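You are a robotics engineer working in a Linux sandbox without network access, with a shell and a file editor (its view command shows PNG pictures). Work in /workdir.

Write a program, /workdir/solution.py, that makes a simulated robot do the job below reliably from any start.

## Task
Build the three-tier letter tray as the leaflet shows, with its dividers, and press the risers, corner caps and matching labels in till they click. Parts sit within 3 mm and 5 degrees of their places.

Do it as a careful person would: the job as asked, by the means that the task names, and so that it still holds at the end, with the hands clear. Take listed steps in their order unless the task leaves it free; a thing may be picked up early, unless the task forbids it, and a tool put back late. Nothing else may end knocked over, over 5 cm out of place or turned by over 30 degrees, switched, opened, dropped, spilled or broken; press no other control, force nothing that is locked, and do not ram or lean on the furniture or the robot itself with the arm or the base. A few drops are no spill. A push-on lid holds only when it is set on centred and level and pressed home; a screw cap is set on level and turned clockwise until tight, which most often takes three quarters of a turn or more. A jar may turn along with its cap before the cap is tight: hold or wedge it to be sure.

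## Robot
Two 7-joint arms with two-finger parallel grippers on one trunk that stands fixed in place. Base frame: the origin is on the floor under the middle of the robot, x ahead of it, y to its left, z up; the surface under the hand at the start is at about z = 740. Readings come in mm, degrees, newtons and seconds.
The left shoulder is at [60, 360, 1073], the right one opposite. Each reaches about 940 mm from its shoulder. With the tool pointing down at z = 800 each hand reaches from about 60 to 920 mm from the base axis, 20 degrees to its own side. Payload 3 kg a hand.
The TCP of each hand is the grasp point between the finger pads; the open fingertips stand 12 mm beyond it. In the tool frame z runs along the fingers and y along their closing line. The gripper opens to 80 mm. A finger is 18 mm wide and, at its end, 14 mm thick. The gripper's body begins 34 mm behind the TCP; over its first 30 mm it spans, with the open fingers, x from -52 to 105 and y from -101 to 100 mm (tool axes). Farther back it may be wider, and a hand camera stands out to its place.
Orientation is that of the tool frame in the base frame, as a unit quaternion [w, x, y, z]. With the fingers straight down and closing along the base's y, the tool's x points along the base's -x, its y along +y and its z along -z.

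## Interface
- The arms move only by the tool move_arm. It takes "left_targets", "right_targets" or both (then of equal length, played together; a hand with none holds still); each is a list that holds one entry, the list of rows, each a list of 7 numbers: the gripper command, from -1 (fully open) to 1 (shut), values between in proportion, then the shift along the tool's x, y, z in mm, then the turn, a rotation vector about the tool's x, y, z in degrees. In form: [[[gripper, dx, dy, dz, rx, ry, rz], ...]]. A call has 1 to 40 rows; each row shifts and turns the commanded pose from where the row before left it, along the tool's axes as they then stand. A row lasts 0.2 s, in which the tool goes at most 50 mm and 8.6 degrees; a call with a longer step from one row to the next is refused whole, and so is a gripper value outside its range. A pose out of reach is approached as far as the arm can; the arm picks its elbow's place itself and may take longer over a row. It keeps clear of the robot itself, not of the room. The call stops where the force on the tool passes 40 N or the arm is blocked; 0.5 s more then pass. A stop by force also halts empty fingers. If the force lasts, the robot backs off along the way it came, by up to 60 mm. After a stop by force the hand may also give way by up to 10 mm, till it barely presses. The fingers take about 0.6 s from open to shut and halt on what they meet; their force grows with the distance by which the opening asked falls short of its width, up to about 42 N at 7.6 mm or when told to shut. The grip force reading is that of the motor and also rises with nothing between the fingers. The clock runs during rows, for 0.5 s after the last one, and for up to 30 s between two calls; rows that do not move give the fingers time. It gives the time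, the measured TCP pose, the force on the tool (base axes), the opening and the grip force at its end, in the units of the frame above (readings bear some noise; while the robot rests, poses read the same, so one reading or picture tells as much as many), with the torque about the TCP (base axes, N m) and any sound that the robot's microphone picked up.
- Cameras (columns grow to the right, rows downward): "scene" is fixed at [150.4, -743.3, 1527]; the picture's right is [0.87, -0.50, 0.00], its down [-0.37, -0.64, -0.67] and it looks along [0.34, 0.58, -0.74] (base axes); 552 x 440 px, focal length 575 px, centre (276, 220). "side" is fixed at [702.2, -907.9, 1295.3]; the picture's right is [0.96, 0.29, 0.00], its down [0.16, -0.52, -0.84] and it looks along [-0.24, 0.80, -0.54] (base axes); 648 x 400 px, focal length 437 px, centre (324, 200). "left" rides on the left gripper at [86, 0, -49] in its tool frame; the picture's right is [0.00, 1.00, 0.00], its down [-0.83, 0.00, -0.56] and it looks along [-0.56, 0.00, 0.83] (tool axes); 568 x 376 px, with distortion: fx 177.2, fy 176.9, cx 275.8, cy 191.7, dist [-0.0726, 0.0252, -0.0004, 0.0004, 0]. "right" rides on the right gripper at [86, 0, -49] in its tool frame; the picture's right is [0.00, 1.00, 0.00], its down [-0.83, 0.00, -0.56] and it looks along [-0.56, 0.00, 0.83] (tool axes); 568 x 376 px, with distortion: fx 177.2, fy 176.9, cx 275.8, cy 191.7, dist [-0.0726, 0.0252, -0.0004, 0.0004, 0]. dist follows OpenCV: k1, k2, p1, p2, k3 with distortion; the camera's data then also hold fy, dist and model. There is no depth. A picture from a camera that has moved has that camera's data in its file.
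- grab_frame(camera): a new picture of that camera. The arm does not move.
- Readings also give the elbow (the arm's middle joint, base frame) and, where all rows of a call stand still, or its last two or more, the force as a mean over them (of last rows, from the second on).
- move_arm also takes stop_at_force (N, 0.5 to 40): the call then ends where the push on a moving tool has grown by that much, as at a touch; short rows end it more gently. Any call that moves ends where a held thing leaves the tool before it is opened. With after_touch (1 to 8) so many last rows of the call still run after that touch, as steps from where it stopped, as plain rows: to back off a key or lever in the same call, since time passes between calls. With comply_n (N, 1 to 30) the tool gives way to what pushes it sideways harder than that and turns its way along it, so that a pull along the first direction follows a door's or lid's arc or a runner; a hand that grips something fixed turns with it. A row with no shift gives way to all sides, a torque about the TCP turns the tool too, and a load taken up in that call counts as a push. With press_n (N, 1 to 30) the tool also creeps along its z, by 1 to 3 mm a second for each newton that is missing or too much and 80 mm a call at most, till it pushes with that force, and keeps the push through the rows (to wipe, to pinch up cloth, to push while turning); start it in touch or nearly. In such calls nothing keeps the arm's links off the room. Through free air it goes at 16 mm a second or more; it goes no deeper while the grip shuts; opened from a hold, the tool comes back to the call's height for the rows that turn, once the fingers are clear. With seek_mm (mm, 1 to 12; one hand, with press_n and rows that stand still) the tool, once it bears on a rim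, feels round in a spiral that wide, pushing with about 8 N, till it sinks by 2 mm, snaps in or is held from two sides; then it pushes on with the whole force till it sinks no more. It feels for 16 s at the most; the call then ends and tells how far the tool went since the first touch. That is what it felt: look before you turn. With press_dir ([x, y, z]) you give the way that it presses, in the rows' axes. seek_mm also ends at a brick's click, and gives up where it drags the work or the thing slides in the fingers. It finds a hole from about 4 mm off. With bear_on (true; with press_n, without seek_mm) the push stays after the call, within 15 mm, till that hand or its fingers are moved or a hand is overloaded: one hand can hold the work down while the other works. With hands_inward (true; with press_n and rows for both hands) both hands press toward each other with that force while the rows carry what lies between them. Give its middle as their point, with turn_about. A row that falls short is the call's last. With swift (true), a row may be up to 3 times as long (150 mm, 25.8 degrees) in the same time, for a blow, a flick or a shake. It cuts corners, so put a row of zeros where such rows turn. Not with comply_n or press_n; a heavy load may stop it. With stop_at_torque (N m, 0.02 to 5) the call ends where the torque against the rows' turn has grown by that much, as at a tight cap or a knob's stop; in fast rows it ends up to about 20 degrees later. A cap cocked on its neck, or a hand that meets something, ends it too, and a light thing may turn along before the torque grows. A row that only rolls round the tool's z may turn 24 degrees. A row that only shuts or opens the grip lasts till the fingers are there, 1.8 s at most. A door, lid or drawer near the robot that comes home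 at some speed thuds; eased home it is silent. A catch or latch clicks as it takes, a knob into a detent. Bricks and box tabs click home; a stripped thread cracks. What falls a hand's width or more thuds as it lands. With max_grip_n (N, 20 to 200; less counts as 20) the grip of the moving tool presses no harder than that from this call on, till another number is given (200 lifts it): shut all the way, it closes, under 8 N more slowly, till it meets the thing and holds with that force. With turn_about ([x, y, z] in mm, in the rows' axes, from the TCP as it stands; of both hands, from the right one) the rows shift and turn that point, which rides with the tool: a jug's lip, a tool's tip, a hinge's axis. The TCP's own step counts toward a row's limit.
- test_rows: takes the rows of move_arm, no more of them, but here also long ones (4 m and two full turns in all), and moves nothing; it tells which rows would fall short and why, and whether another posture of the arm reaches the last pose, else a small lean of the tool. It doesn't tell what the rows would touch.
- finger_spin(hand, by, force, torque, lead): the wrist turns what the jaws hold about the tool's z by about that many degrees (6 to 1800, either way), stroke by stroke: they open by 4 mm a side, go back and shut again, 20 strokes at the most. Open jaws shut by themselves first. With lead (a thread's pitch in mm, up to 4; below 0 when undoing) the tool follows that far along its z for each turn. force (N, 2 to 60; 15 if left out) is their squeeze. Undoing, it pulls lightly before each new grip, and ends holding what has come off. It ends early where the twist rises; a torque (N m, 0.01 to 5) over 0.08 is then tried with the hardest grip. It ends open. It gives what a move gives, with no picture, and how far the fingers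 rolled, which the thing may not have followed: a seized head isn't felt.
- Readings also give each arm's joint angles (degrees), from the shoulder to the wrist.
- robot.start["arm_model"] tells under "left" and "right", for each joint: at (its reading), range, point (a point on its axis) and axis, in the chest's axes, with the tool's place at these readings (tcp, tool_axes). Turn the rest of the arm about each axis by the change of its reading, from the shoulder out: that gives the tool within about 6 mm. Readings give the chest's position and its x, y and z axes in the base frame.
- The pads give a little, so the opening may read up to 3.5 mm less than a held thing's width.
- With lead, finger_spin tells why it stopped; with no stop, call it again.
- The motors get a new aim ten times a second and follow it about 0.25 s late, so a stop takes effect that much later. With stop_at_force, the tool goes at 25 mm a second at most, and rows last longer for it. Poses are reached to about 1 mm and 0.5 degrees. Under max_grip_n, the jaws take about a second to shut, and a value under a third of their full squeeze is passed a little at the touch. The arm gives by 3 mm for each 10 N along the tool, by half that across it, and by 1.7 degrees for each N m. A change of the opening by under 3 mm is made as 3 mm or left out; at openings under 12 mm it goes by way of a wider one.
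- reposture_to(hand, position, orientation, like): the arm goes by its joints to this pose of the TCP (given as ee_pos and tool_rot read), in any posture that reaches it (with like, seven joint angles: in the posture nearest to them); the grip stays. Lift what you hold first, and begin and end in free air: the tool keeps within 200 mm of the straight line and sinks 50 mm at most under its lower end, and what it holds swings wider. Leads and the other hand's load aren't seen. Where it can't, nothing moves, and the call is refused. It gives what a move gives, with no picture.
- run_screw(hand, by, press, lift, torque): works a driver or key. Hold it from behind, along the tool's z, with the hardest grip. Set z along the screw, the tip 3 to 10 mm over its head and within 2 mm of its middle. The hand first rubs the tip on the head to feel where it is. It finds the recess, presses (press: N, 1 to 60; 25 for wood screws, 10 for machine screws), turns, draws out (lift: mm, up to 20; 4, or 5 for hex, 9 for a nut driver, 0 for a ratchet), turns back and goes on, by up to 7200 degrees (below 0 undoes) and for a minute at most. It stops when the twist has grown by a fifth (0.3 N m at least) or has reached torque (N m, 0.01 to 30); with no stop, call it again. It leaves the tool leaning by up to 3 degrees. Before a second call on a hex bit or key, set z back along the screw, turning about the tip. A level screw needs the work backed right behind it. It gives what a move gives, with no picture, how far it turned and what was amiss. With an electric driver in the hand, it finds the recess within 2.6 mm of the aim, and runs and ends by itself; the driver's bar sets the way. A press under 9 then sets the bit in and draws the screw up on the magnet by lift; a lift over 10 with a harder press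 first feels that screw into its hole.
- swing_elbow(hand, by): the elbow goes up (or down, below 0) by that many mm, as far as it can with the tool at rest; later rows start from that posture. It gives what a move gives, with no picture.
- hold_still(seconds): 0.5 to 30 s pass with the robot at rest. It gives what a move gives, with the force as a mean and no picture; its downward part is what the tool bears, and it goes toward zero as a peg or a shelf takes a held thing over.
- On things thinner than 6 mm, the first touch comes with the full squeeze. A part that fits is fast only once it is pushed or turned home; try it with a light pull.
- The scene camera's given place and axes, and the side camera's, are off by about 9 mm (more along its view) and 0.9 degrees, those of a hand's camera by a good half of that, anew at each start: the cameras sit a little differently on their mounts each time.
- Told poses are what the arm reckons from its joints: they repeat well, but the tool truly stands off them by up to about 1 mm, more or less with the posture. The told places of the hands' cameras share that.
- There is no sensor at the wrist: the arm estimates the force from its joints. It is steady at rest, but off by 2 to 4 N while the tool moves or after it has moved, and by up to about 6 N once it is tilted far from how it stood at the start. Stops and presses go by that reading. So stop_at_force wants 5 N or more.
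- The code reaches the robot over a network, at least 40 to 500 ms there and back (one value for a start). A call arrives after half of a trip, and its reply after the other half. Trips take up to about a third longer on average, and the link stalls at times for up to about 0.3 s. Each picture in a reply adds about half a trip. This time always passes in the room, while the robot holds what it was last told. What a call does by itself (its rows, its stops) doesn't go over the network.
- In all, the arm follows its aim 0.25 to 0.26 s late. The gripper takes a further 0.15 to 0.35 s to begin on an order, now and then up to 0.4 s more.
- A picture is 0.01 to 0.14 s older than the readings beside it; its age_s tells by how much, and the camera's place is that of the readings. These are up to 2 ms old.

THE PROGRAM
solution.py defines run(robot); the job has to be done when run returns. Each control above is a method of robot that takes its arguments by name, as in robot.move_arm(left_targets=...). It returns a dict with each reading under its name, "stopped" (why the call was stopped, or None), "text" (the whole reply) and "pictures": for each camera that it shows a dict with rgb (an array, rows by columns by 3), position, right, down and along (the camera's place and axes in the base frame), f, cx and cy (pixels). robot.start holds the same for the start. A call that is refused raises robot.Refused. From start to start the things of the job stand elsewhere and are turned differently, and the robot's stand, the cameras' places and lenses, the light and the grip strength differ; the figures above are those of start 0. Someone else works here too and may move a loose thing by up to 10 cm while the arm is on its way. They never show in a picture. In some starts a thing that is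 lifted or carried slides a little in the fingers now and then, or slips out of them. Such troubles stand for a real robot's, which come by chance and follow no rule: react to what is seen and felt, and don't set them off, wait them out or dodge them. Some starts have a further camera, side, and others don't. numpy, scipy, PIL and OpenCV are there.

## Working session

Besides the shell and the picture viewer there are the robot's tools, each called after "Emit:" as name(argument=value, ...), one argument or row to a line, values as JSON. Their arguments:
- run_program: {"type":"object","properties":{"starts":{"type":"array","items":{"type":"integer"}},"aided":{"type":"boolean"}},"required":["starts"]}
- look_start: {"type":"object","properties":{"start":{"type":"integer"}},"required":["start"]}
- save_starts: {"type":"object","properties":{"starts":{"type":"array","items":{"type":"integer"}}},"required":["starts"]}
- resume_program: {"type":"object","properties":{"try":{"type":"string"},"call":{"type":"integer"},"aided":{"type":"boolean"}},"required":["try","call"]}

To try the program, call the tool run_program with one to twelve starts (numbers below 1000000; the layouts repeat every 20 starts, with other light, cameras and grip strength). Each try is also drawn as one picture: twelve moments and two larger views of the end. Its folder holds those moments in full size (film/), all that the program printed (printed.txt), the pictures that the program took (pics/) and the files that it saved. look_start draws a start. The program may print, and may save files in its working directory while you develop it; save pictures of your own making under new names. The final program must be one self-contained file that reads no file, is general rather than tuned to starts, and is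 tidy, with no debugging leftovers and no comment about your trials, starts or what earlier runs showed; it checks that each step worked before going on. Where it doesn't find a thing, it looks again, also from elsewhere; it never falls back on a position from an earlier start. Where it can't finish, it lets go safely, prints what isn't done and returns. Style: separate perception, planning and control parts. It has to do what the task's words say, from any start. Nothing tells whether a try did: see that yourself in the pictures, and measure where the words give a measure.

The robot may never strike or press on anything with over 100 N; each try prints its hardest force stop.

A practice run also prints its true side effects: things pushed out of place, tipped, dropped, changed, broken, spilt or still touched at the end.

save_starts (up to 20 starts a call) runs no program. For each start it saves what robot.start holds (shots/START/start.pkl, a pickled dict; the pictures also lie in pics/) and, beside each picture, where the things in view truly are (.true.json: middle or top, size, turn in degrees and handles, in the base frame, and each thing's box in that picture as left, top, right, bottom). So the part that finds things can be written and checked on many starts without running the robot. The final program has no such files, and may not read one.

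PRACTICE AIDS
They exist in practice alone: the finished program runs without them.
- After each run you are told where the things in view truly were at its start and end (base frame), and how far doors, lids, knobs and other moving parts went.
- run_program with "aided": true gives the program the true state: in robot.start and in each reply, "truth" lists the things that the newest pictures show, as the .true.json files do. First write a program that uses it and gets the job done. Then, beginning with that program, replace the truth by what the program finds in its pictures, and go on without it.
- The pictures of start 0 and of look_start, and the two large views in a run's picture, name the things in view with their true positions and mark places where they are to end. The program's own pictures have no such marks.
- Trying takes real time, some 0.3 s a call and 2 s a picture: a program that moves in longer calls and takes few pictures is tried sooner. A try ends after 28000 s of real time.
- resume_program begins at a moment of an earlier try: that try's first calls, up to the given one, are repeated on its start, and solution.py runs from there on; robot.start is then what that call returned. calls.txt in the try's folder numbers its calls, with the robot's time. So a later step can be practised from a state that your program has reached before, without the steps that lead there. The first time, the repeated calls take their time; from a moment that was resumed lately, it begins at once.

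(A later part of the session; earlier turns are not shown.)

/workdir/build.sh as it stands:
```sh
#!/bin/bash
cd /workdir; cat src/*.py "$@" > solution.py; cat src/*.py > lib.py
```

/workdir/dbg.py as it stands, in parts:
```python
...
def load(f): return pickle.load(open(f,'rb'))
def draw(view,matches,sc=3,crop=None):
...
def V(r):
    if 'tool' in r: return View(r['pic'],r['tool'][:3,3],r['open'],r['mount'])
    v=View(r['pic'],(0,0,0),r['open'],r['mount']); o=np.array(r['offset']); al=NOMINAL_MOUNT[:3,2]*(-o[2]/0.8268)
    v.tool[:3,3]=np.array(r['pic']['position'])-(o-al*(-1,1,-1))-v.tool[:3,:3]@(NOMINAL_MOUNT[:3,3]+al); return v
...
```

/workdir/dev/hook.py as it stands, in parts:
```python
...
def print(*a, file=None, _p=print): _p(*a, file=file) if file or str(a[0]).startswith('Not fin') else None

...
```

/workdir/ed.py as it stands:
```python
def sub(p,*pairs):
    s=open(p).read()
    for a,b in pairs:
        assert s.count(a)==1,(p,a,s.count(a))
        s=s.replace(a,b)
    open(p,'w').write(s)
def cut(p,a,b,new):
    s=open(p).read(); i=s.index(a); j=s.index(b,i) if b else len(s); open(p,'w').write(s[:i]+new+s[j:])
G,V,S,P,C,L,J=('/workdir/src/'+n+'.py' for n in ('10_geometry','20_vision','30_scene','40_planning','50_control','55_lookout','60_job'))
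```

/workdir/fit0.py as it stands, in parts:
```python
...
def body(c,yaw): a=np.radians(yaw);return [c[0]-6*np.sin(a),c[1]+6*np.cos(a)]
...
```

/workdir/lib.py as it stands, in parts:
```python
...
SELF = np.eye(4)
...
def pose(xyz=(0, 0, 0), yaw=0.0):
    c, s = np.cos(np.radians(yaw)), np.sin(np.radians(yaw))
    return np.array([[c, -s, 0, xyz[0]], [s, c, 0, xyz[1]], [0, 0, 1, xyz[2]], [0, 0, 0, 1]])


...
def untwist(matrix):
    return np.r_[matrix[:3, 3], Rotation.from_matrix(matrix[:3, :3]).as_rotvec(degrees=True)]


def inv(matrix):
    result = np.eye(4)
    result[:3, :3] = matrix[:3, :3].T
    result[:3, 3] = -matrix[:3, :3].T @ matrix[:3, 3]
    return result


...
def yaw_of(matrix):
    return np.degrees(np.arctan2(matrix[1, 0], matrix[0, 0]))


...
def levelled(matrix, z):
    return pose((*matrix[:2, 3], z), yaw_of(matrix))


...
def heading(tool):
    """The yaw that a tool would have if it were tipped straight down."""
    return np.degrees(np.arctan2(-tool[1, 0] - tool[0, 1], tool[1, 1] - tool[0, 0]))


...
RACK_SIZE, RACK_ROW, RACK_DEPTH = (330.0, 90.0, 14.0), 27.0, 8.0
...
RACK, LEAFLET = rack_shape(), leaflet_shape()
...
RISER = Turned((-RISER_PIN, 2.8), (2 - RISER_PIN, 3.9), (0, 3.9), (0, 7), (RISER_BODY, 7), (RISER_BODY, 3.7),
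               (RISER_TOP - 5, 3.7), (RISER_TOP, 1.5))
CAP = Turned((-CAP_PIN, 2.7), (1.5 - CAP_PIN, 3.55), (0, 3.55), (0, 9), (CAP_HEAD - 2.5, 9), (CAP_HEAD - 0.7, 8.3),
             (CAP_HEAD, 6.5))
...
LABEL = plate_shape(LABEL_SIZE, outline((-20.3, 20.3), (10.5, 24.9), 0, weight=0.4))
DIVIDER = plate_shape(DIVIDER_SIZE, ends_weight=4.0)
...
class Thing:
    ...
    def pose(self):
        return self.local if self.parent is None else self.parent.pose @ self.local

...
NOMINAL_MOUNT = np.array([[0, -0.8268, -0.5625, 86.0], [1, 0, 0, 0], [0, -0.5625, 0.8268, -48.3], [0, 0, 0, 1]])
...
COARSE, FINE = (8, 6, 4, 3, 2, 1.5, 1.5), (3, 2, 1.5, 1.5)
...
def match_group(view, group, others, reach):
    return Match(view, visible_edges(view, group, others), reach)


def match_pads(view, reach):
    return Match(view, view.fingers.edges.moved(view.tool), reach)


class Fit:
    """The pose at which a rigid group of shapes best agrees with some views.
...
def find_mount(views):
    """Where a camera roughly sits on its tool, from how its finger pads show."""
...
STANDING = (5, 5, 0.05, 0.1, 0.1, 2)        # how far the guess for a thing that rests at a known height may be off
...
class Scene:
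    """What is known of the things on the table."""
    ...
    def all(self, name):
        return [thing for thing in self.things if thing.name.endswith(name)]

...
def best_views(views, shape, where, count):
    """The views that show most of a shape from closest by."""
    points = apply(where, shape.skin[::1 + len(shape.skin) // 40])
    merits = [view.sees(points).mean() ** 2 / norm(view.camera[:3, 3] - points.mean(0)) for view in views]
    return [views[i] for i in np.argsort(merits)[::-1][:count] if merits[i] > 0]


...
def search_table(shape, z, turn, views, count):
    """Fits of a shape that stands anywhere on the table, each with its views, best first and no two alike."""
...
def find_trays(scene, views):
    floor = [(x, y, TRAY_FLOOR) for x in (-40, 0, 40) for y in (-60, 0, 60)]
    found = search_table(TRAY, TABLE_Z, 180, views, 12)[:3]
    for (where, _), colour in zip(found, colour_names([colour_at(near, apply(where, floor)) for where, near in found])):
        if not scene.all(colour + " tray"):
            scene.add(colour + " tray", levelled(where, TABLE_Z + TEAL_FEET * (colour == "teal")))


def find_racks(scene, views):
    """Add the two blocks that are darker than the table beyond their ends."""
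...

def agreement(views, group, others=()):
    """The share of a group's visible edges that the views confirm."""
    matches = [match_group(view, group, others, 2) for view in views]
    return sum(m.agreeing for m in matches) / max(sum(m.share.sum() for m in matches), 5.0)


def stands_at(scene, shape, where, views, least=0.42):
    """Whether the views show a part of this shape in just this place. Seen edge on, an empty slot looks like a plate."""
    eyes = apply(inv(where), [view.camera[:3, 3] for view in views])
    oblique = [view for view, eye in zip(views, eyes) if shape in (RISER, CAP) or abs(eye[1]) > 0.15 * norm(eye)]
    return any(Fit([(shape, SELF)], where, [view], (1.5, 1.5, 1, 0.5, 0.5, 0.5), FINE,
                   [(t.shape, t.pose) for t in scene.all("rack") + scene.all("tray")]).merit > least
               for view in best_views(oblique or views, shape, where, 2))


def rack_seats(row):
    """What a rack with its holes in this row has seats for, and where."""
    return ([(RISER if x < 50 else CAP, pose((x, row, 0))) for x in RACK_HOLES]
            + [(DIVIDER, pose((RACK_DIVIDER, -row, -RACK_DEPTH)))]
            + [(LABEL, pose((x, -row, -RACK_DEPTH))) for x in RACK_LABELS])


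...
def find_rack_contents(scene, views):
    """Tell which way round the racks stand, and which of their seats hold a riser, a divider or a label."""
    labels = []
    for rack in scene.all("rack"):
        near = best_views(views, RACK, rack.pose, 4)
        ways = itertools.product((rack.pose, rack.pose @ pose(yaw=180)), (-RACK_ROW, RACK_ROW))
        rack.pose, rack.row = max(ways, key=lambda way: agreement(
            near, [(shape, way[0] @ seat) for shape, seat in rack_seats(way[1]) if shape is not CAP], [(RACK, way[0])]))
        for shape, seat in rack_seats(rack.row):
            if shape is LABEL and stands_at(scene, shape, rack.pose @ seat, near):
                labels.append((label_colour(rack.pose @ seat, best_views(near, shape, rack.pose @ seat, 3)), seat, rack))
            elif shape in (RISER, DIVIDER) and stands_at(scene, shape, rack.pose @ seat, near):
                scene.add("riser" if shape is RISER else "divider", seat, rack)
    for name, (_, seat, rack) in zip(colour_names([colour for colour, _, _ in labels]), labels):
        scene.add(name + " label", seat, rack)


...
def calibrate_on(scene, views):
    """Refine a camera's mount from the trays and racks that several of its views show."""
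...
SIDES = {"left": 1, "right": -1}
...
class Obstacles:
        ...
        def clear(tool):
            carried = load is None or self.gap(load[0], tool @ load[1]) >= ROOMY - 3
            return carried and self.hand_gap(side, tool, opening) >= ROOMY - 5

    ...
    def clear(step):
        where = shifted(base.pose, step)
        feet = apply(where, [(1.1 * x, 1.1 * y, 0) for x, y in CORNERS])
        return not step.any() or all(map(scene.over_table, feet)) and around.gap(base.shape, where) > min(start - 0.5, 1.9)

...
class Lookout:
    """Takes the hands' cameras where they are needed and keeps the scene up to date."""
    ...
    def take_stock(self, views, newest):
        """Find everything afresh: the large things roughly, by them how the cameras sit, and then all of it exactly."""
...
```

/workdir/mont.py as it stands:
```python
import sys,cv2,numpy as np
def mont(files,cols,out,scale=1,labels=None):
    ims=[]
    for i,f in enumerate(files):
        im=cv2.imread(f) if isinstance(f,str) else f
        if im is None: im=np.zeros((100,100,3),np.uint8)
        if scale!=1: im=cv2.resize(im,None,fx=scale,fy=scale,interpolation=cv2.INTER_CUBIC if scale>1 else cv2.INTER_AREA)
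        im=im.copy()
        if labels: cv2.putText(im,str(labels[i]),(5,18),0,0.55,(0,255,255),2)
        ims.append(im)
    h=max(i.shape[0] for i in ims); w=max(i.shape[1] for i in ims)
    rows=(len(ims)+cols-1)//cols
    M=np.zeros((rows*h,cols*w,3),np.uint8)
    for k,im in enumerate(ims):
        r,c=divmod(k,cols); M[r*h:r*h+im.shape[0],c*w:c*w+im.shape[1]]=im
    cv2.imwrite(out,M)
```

```bash
cd /workdir && cat > t113.py <<'E'
from dbg import *
import glob,types,sys
d='runs/034_start463'
R=[load(f) for f in sorted(glob.glob(d+'/v*.pkl'))[:45]]
R=[r for r in R if 'survey' in r['by'] and 'tour' in r['by']]
live={r['side']:r['mount'] for r in R}
views={s:[] for s in SIDES}
for r in R: r['mount']=NOMINAL_MOUNT; views[r['side']].append(V(r))
sc=Scene(); body=types.SimpleNamespace(scene=sc,arms={s:types.SimpleNamespace(mount=None) for s in SIDES}); lo=Lookout(body); lo.inspect=lambda cap:1
for s in SIDES:
    m=find_mount(views[s][:5]); print(s,untwist(m@inv(NOMINAL_MOUNT)),untwist(live[s]@inv(NOMINAL_MOUNT)))
    for v in views[s]: v.mount=m
lo.take_stock(views,views['left'][5:]+views['right'][5:])
for s in SIDES: print(s,untwist(body.arms[s].mount@inv(NOMINAL_MOUNT)))
for t in sc.things:
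    if t.shape in (RACK,LABEL,DIVIDER): print(t.name,t.middle,round(yaw_of(t.pose),1),t.row)
allv=views['left']+views['right']
for rack in sc.all('rack'):
    for fit,near in search_table(RACK,754,90,allv,12): print(fit[:3,3],yaw_of(fit))
    break
E
OMP_NUM_THREADS=1 python3 t113.py
```

```text
left [ 3.29  1.56  5.86  0.01  1.15 -0.12] [ 3.24  1.6   5.93  0.06  0.48 -0.01]
right [ 2.15  2.82 12.29 -0.04  2.72  0.59] [ 1.66  2.78 12.67 -0.05 -0.02  0.47]
left [ 3.23  1.55  5.95 -0.06  0.47 -0.19]
right [ 1.73  2.74 12.63 -0.15  0.21  0.26]
rack [ 503.21 -199.88  747.  ] -0.1 27.0
rack [509.51 143.31 747.  ] 179.6 27.0
divider [ 581.18 -226.98  765.  ] -0.1 None
divider [431.7  170.86 765.  ] 179.6 None
orange label [ 375.18 -226.73  760.  ] -0.1 None
[ 503.28 -200.01  754.28] -0.05348322154550062
[509.36 144.98 753.3 ] -0.39937802692521385
```

```bash
cd /workdir && grep -n "agreement(" src/*.py && cat > e1.py <<'E'
from ed import *
cut(S,"def agreement(","def stands_at(","")
sub(S,('''        ways = itertools.product((rack.pose, rack.pose @ pose(yaw=180)), (-RACK_ROW, RACK_ROW))
        rack.pose, rack.row = max(ways, key=lambda way: agreement(
            near, [(shape, way[0] @ seat) for shape, seat in rack_seats(way[1]) if shape is not CAP], [(RACK, way[0])]))
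''','''        fits = [(Fit([(RACK, SELF)] + [entry for entry in rack_seats(row) if entry[0] is not CAP],
                     rack.pose @ pose(yaw=yaw), near, STANDING), row) for yaw in (0, 180) for row in (-RACK_ROW, RACK_ROW)]
        fit, rack.row = max(fits, key=lambda way: way[0].score)
        rack.pose = levelled(fit.pose, rack.pose[2, 3])
'''))
E
python3 e1.py && ./build.sh dev/hook.py && grep -n "agreement" dev/*.py; OMP_NUM_THREADS=1 python3 t113.py | tail -9; time OMP_NUM_THREADS=1 timeout 550 python3 t79.py $(ls -d runs/03[456]_* | sed 's/runs.//;s/_start/\//') | awk '{print $1,$2,$4,$6,$7,$8,$9,$10}' | tr '\n' ';'
```

```text
src/30_scene.py:127:def agreement(views, group, others=()):
src/30_scene.py:160:        rack.pose, rack.row = max(ways, key=lambda way: agreement(
right [ 1.73  2.74 12.63 -0.15  0.21  0.26]
rack [ 503.21 -199.88  747.  ] -0.1 27.0
rack [509.24 144.22 747.  ] -0.5 -27.0
divider [ 581.18 -226.98  765.  ] -0.1 None
orange label [ 375.18 -226.73  760.  ] -0.1 None
teal label [381.48 172.32 760.  ] -0.5 None
cream label [460.47 171.64 760.  ] -0.5 None
[ 503.28 -200.01  754.28] -0.05348322154550062
[509.36 144.98 753.3 ] -0.39937802692521385
034_start423 24s 1.2 [] bad []  ;034_start452 24s 1.0 [] bad []  ;034_start460 24s 1.4 [] bad []  ;034_start461 24s 0.8 [] bad []  ;034_start462 23s 1.4 [] bad []  ;034_start463 23s 51.4 ['riser', 'riser'] bad [('riser', np.float64(48.6)),;034_start464 24s 1.0 [] bad []  ;034_start465 24s 1.5 [] bad []  ;034_start466 24s 0.9 [] bad []  ;034_start467 23s 1.1 [] bad []  ;034_start468 24s 0.9 [] bad []  ;034_start469 24s 1.5 [] bad []  ;035_start461 25s 0.9 [] bad []  ;035_start470 26s 1.3 [] bad []  ;035_start471 26s 1.3 [] bad []  ;035_start472 35s 1.1 [] bad []  ;035_start473 25s 1.5 [] bad []  ;035_start474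 24s 0.7 [] bad []  ;035_start475 30s 1.1 [] bad []  ;035_start476 29s 1.2 [] bad []  ;035_start477 28s 0.6 [] bad []  ;035_start478 27s 1.0 [] bad []  ;035_start479 25s 1.2 [] bad []  ;035_start480 25s 1.1 [] bad []  ;036_start481 30s 1.4 [] bad []  ;036_start482 27s 1.2 [] bad []  ;036_start483 25s 1.7 [] bad []  ;036_start484 25s 1.5 [] bad []  ;036_start485 25s 1.4 [] bad []  ;036_start486 24s 1.3 [] bad []  ;036_start487 25s 0.9 [] bad []  ;036_start488 24s 1.4 [] bad []  ;036_start489 25s 1.3 [] bad []  ;036_start490 26s 1.6 [] bad []  ;036_start491 30s 1.7 [] bad []  ;036_start492 30s 1.4 [] bad []  ;36 surveys bad     ;
real	7m47.252s
user	15m16.271s
sys	0m1.943s
```

```bash
cd /workdir && cat >> t113.py <<'E'
rack=sc.all('rack')[1]; near=best_views(allv,RACK,rack.pose,4); ims=[]
for shape,seat in rack_seats(rack.row):
    w=rack.pose@seat
    if shape is CAP: continue
    print('riser' if shape is RISER else 'plate',[round(Fit([(shape,SELF)],w,[v],(1.5,1.5,1,.5,.5,.5),FINE,[(t.shape,t.pose) for t in sc.all('rack')+sc.all('tray')]).merit,2) for v in best_views(near,shape,w,4)])
for v in near:
    m=match_group(v,[(RACK,rack.pose)]+[(s,rack.pose@q) for s,q in rack_seats(rack.row) if s is not CAP],(),1.5)
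    ims.append(draw(v,[m],3,'auto'))
H=max(i.shape[0] for i in ims)
cv2.imwrite('v/a.png',np.hstack([np.pad(i,((0,H-i.shape[0]),(0,0),(0,0))) for i in ims]))
E
OMP_NUM_THREADS=1 python3 t113.py | tail -7
```

```text
riser [np.float64(0.28), np.float64(0.63), np.float64(0.19), np.float64(0.03)]
riser [np.float64(0.55), np.float64(0.61), np.float64(0.64), np.float64(0.21)]
riser [np.float64(0.64), np.float64(0.39), np.float64(0.56), np.float64(0.15)]
riser [np.float64(0.39), np.float64(0.11), np.float64(0.37), np.float64(0.58)]
plate [np.float64(0.69), np.float64(0.41), np.float64(0.21), np.float64(0.09)]
plate [np.float64(0.4), np.float64(0.86), np.float64(0.37), np.float64(0.56)]
plate [np.float64(0.79), np.float64(0.82), np.float64(0.55), np.float64(0.57)]
```

View /workdir/v/a.png

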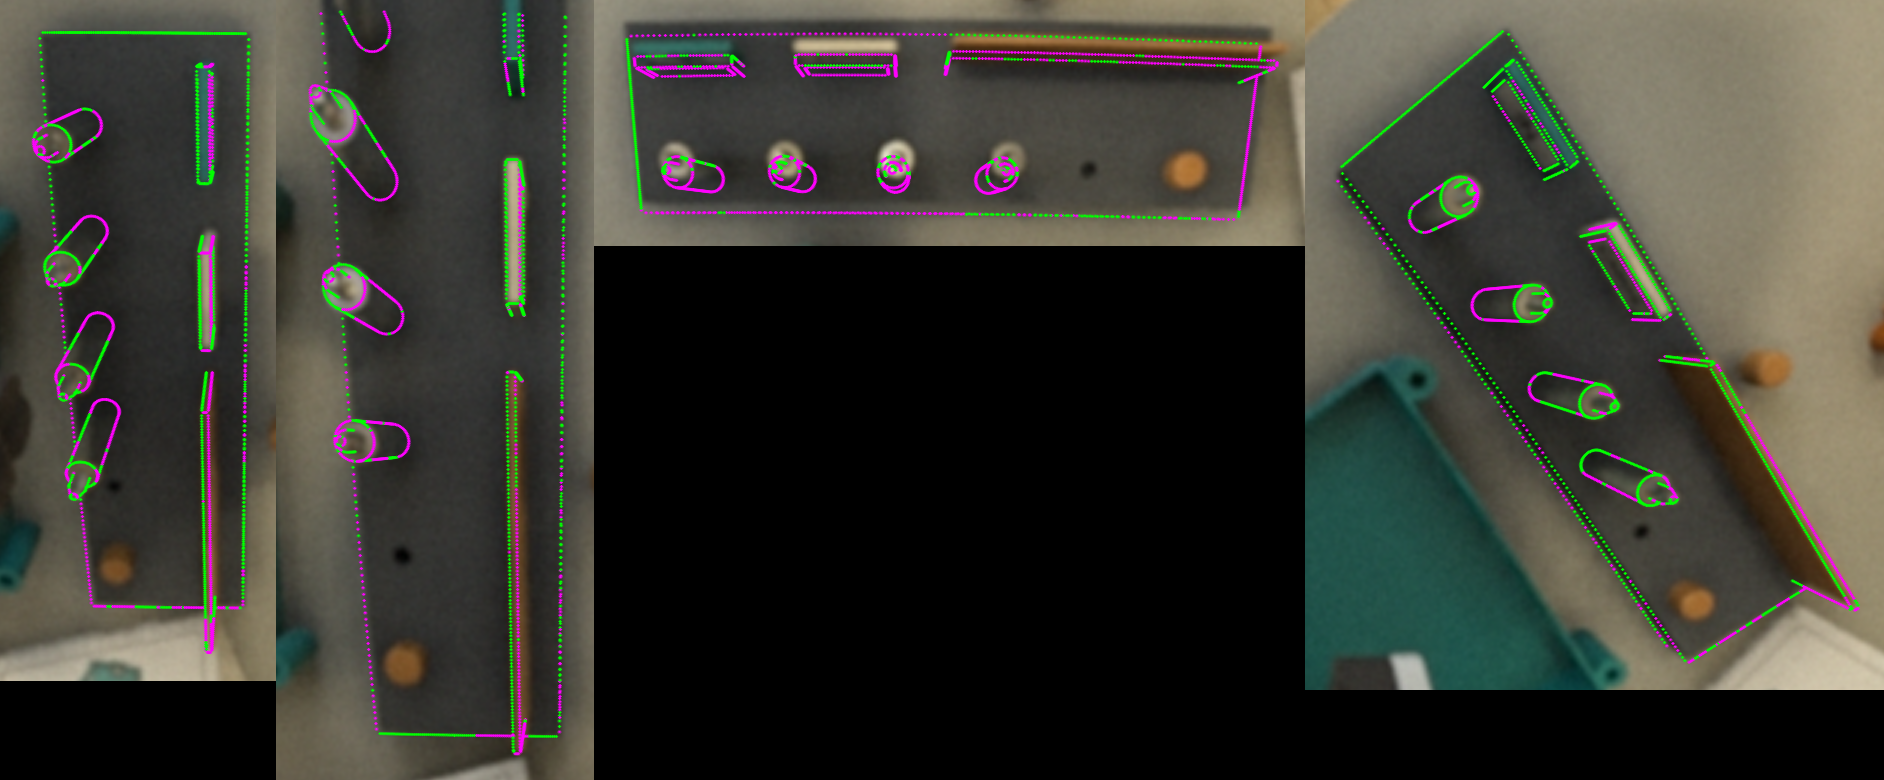

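```bash
cd /workdir && sed -n '/    def look/,/^class Body/p' src/50_control.py; cat >> t113.py <<'E'
for r,v in zip([r for s in SIDES for r in R if r['side']==s],allv):
    sh=[untwist(inv(t.pose)@Fit([(t.shape,SELF)],t.pose,[v],(5,5,.05,.1,.1,2),COARSE).pose)[[0,1]].round(1) for t in [rack,sc['teal tray']]]
    print(r['call'],r['side'],v.tool[:3,3].round(1),round(heading(v.tool),1),round(r['pic'].get('age_s',0),2),untwist(inv(V(r).tool)@v.tool).round(1),sh)
E
OMP_NUM_THREADS=1 python3 t113.py | tail -20; grep -E '^(6[0-9]|7[0-7]) ' runs/034_start463/joints.txt | cut -c1-70
```

```text
    def look(self):
        picture = self.body.call("grab_frame", camera=self.side)["pictures"][self.side]
        return View(picture, self.tool[:3, 3], self.opening, self.mount)


class Body:
7 left [534.5 450.4 984.9] 0.3 0.08 [ 0.2  0.2  0.2  0.  -0.1  0.1] [array([0.1, 1.4]), array([-2.5, -0.3])]
10 left [493.7 229.2 984.6] -0.0 0.07 [ 0.1 -1.4  0.7 -0.1 -0.  -0. ] [array([0.2, 1.4]), array([-2.2, -0.6])]
13 left [489.9  28.1 978.9] -90.2 0.09 [ 4.  -0.1 -2.5 -0.   0.1 -0. ] [array([-0.5,  3. ]), array([-5.4,  1. ])]
16 left [603.7 190.3 914.9] -0.0 0.06 [ 0.2 -0.3  1.5  0.  -0.1  0. ] [array([-0.3,  0.9]), array([-2.7,  0.5])]
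19 left [413.1 189.4 915.1] 0.1 0.08 [ 0.6 -0.3  0.2 -0.1 -0.1  0. ] [array([0.1, 0.9]), array([-2.9, -1.3])]
65 left [434.8 367.6 925.7] -29.8 0.1 [ 0.7 -0.5  0.5  0.1 -0.1  0.1] [array([0. , 1.4]), array([-2.9, -1.1])]
68 left [620.2 391.7 924.1] 19.8 0.09 [ 0.4  0.5  0.7 -0.1 -0.1  0. ] [array([-0.5,  1.4]), array([-3.8, -1.8])]
71 left [454.1 225.3 896.4] -89.9 0.08 [ 0.5  4.3 -2.1 -0.1  0.3 -0.2] [array([6.7, 7.3]), array([-1.9,  6.9])]
74 left [619.6  38.  931.9] -20.0 0.09 [-0.6 -0.6  2.   0.  -0.1  0. ] [array([-0.4, -1.2]), array([-1.7,  0.6])]
77 left [419.9 -12.2 934.9] -40.1 0.07 [-0.5 -0.6  0.8  0.1  0.   0.1] [array([0.2, 0.4]), array([-1.3, -1. ])]
24 right [ 534.2 -448.1  986.9] 0.0 0.07 [ 1.3  1.9 -1.  -0.4  0.1 -0.3] [array([-0.9,  5. ]), array([-14.2,  -5.8])]
27 right [ 495.  -231.   984.7] -0.2 0.07 [-0.7 -0.6  0.4  0.1 -0.1  0.1] [array([ 0.8, -0.6]), array([ 0.1, -0.1])]
30 right [487.5 -25.4 976.2] 90.4 0.07 [ 0.2  0.4  0.2 -0.  -0.2  0. ] [array([ 0.1, -0.5]), array([ 0. , -0.1])]
33 right [ 604.9 -191.2  914. ] -0.1 0.07 [-0.6 -1.   0.8  0.1 -0.1  0.1] [array([ 0.4, -0.4]), array([ 0.2, -0.1])]
36 right [ 414.3 -190.6  915.2] -0.1 0.06 [-0.2 -0.7  0.1  0.1 -0.1  0. ] [array([ 0.3, -0.3]), array([ 0.2, -0.2])]
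82 right [ 435.4 -367.7  924.9] 29.8 0.09 [-0.4 -0.5  0.5  0.1 -0.1  0.1] [array([ 2.1, -4.5]), array([ 1.1, -0.2])]
85 right [ 620.3 -390.6  927.2] -19.7 0.07 [ 1.6  1.5 -2.  -0.2  0.3 -0.2] [array([0., 0.]), array([ 2.5, -1.1])]
88 right [ 449.8 -224.9  894.7] 89.7 0.09 [-0.4  0.2 -0.1  0.  -0.1 -0. ] [array([0. , 0.1]), array([ 0.2, -0.1])]
91 right [619.1 -38.  934.4] 20.2 0.09 [-0.4 -1.   1.   0.  -0.1  0.1] [array([-0.1, -0.7]), array([ 0.1, -0.1])]
94 right [419.3  10.9 935.1] 39.8 0.07 [ 0.1 -0.1  0.4  0.  -0.1  0. ] [array([ 0.3, -0.7]), array([ 0. , -0.2])]
60 move_arm [577, 256, 782, -19, 32, 27, 129, -33, 25, -86] [390, -610
61 move_arm [577, 256, 782, -19, 32, 27, 129, -33, 25, -86] [390, -610
63 move_arm [436, 368, 926, -32, -7, 35, 147, -6, 56, -23] [390, -610,
64 move_arm [436, 368, 926, -32, -7, 35, 147, -6, 56, -23] [390, -610,
66 move_arm [621, 392, 925, -32, 26, 30, 106, -7, 70, 21] [390, -610, 
67 move_arm [621, 391, 925, -32, 26, 30, 106, -7, 70, 21] [390, -610, 
69 move_arm [450, 226, 894, -24, 0, 48, 148, -27, 44, -45] [390, -610,
70 move_arm [450, 226, 894, -24, 0, 48, 148, -27, 44, -45] [390, -610,
72 move_arm [620, 38, 934, 1, 44, 39, 81, -21, 83, 22] [390, -610, 105
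73 move_arm [620, 38, 934, 1, 44, 39, 81, -21, 83, 22] [390, -610, 105
75 move_arm [420, -12, 936, -4, 24, 52, 116, -17, 70, 18] [390, -610, 
76 move_arm [420, -12, 936, -4, 24, 52, 116, -17, 70, 18] [390, -610, 
```

```bash
cd /workdir && cat > t114.py <<'E'
from dbg import *
import glob,types,sys
d='runs/034_start463'
R=[load(f) for f in sorted(glob.glob(d+'/v*.pkl'))[:10]]
views={s:[] for s in SIDES}
for r in R: r['mount']=NOMINAL_MOUNT; views[r['side']].append(V(r))
told={id(v):v.tool for s in SIDES for v in views[s]}
sc=Scene()
def rep(tag):
    print(tag,[(t.name[:4],t.pose[:2,3].round(1),round(yaw_of(t.pose),1)) for t in sc.things])
    for s in SIDES: print('  ',s,untwist(views[s][0].mount@inv(NOMINAL_MOUNT)),[untwist(inv(told[id(v)])@v.tool)[:3].round(1) for v in views[s]])
for s in SIDES: find_mount(views[s])
rep('pads'); allv=views['left']+views['right']
for _ in range(2):
    sc.things.clear(); find_trays(sc,allv); find_racks(sc,allv); rep('found')
    for s in SIDES: calibrate_on(sc,views[s])
    rep('cal')
ims=[draw(v,[match_group(v,[(t.shape,t.pose)],(),1.5) for t in sc.things]+[match_pads(v,1.5)],2) for v in views['left'][1:3]]
cv2.imwrite('v/a.png',np.vstack(ims))
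E
OMP_NUM_THREADS=1 python3 t114.py
```

```text
pads []
   left [ 3.29  1.56  5.86  0.01  1.15 -0.12] [array([0., 0., 0.]), array([0., 0., 0.]), array([0., 0., 0.]), array([0., 0., 0.]), array([0., 0., 0.])]
   right [ 2.15  2.82 12.29 -0.04  2.72  0.59] [array([0., 0., 0.]), array([0., 0., 0.]), array([0., 0., 0.]), array([0., 0., 0.]), array([0., 0., 0.])]
found [('crea', array([ 457.8, -475.3]), np.float64(113.1)), ('oran', array([648.3, 391.7]), np.float64(-71.5)), ('rack', array([ 490.2, -199.6]), np.float64(-0.2)), ('rack', array([508. , 143.2]), np.float64(0.3))]
   left [ 3.29  1.56  5.86  0.01  1.15 -0.12] [array([0., 0., 0.]), array([0., 0., 0.]), array([0., 0., 0.]), array([0., 0., 0.]), array([0., 0., 0.])]
   right [ 2.15  2.82 12.29 -0.04  2.72  0.59] [array([0., 0., 0.]), array([0., 0., 0.]), array([0., 0., 0.]), array([0., 0., 0.]), array([0., 0., 0.])]
cal [('crea', array([ 468.3, -474.2]), np.float64(112.9)), ('oran', array([650.2, 389.7]), np.float64(-71.6)), ('rack', array([ 501.9, -198. ]), np.float64(-0.2)), ('rack', array([509.1, 146.5]), np.float64(-0.8))]
   left [3.28 1.59 5.87 0.18 0.59 0.02] [array([-0.4, -0.1,  0.1]), array([-0.2, -1. , -0.1]), array([ 1.9, -0.3,  1.1]), array([-0. , -0.7,  0.4]), array([ 0.4, -0.3, -0.8])]
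   right [ 1.81  2.78 12.59 -0.14  0.53  0.37] [array([-0.3,  0.2,  0.6]), array([-0.5,  0.6, -0.2]), array([2.5, 0.2, 0. ]), array([-0.1,  0.4,  0.9]), array([ 0.6,  1.1, -0.5])]
found [('crea', array([ 468.3, -474.2]), np.float64(112.9)), ('oran', array([650.2, 389.7]), np.float64(-71.6)), ('teal', array([529.9, -24.5]), np.float64(-93.1)), ('rack', array([509.6, 143.7]), np.float64(-0.4)), ('rack', array([ 501.9, -198. ]), np.float64(-0.2))]
   left [3.28 1.59 5.87 0.18 0.59 0.02] [array([-0.4, -0.1,  0.1]), array([-0.2, -1. , -0.1]), array([ 1.9, -0.3,  1.1]), array([-0. , -0.7,  0.4]), array([ 0.4, -0.3, -0.8])]
   right [ 1.81  2.78 12.59 -0.14  0.53  0.37] [array([-0.3,  0.2,  0.6]), array([-0.5,  0.6, -0.2]), array([2.5, 0.2, 0. ]), array([-0.1,  0.4,  0.9]), array([ 0.6,  1.1, -0.5])]
cal [('crea', array([ 470. , -475.3]), np.float64(112.8)), ('oran', array([650.6, 389.9]), np.float64(-71.6)), ('teal', array([531.1, -24.9]), np.float64(-93.1)), ('rack', array([510.6, 144. ]), np.float64(-0.5)), ('rack', array([ 503.7, -199.3]), np.float64(-0.1))]
   left [ 3.24  1.6   5.93  0.06  0.48 -0.01] [array([-0.3, -0.2, -0. ]), array([-0.2, -1.5, -0. ]), array([ 2.5, -0.3,  1.6]), array([ 0. , -0.7,  0.2]), array([ 0.4, -0.5, -0.8])]
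   right [ 1.66  2.78 12.67 -0.05 -0.02  0.47] [array([ 0.2, -0.3,  0. ]), array([-0.2,  0.2,  0. ]), array([-0.2,  0.2, -0.1]), array([-0.2, -0.4,  0. ]), array([-0. ,  0.2, -0. ])]
```

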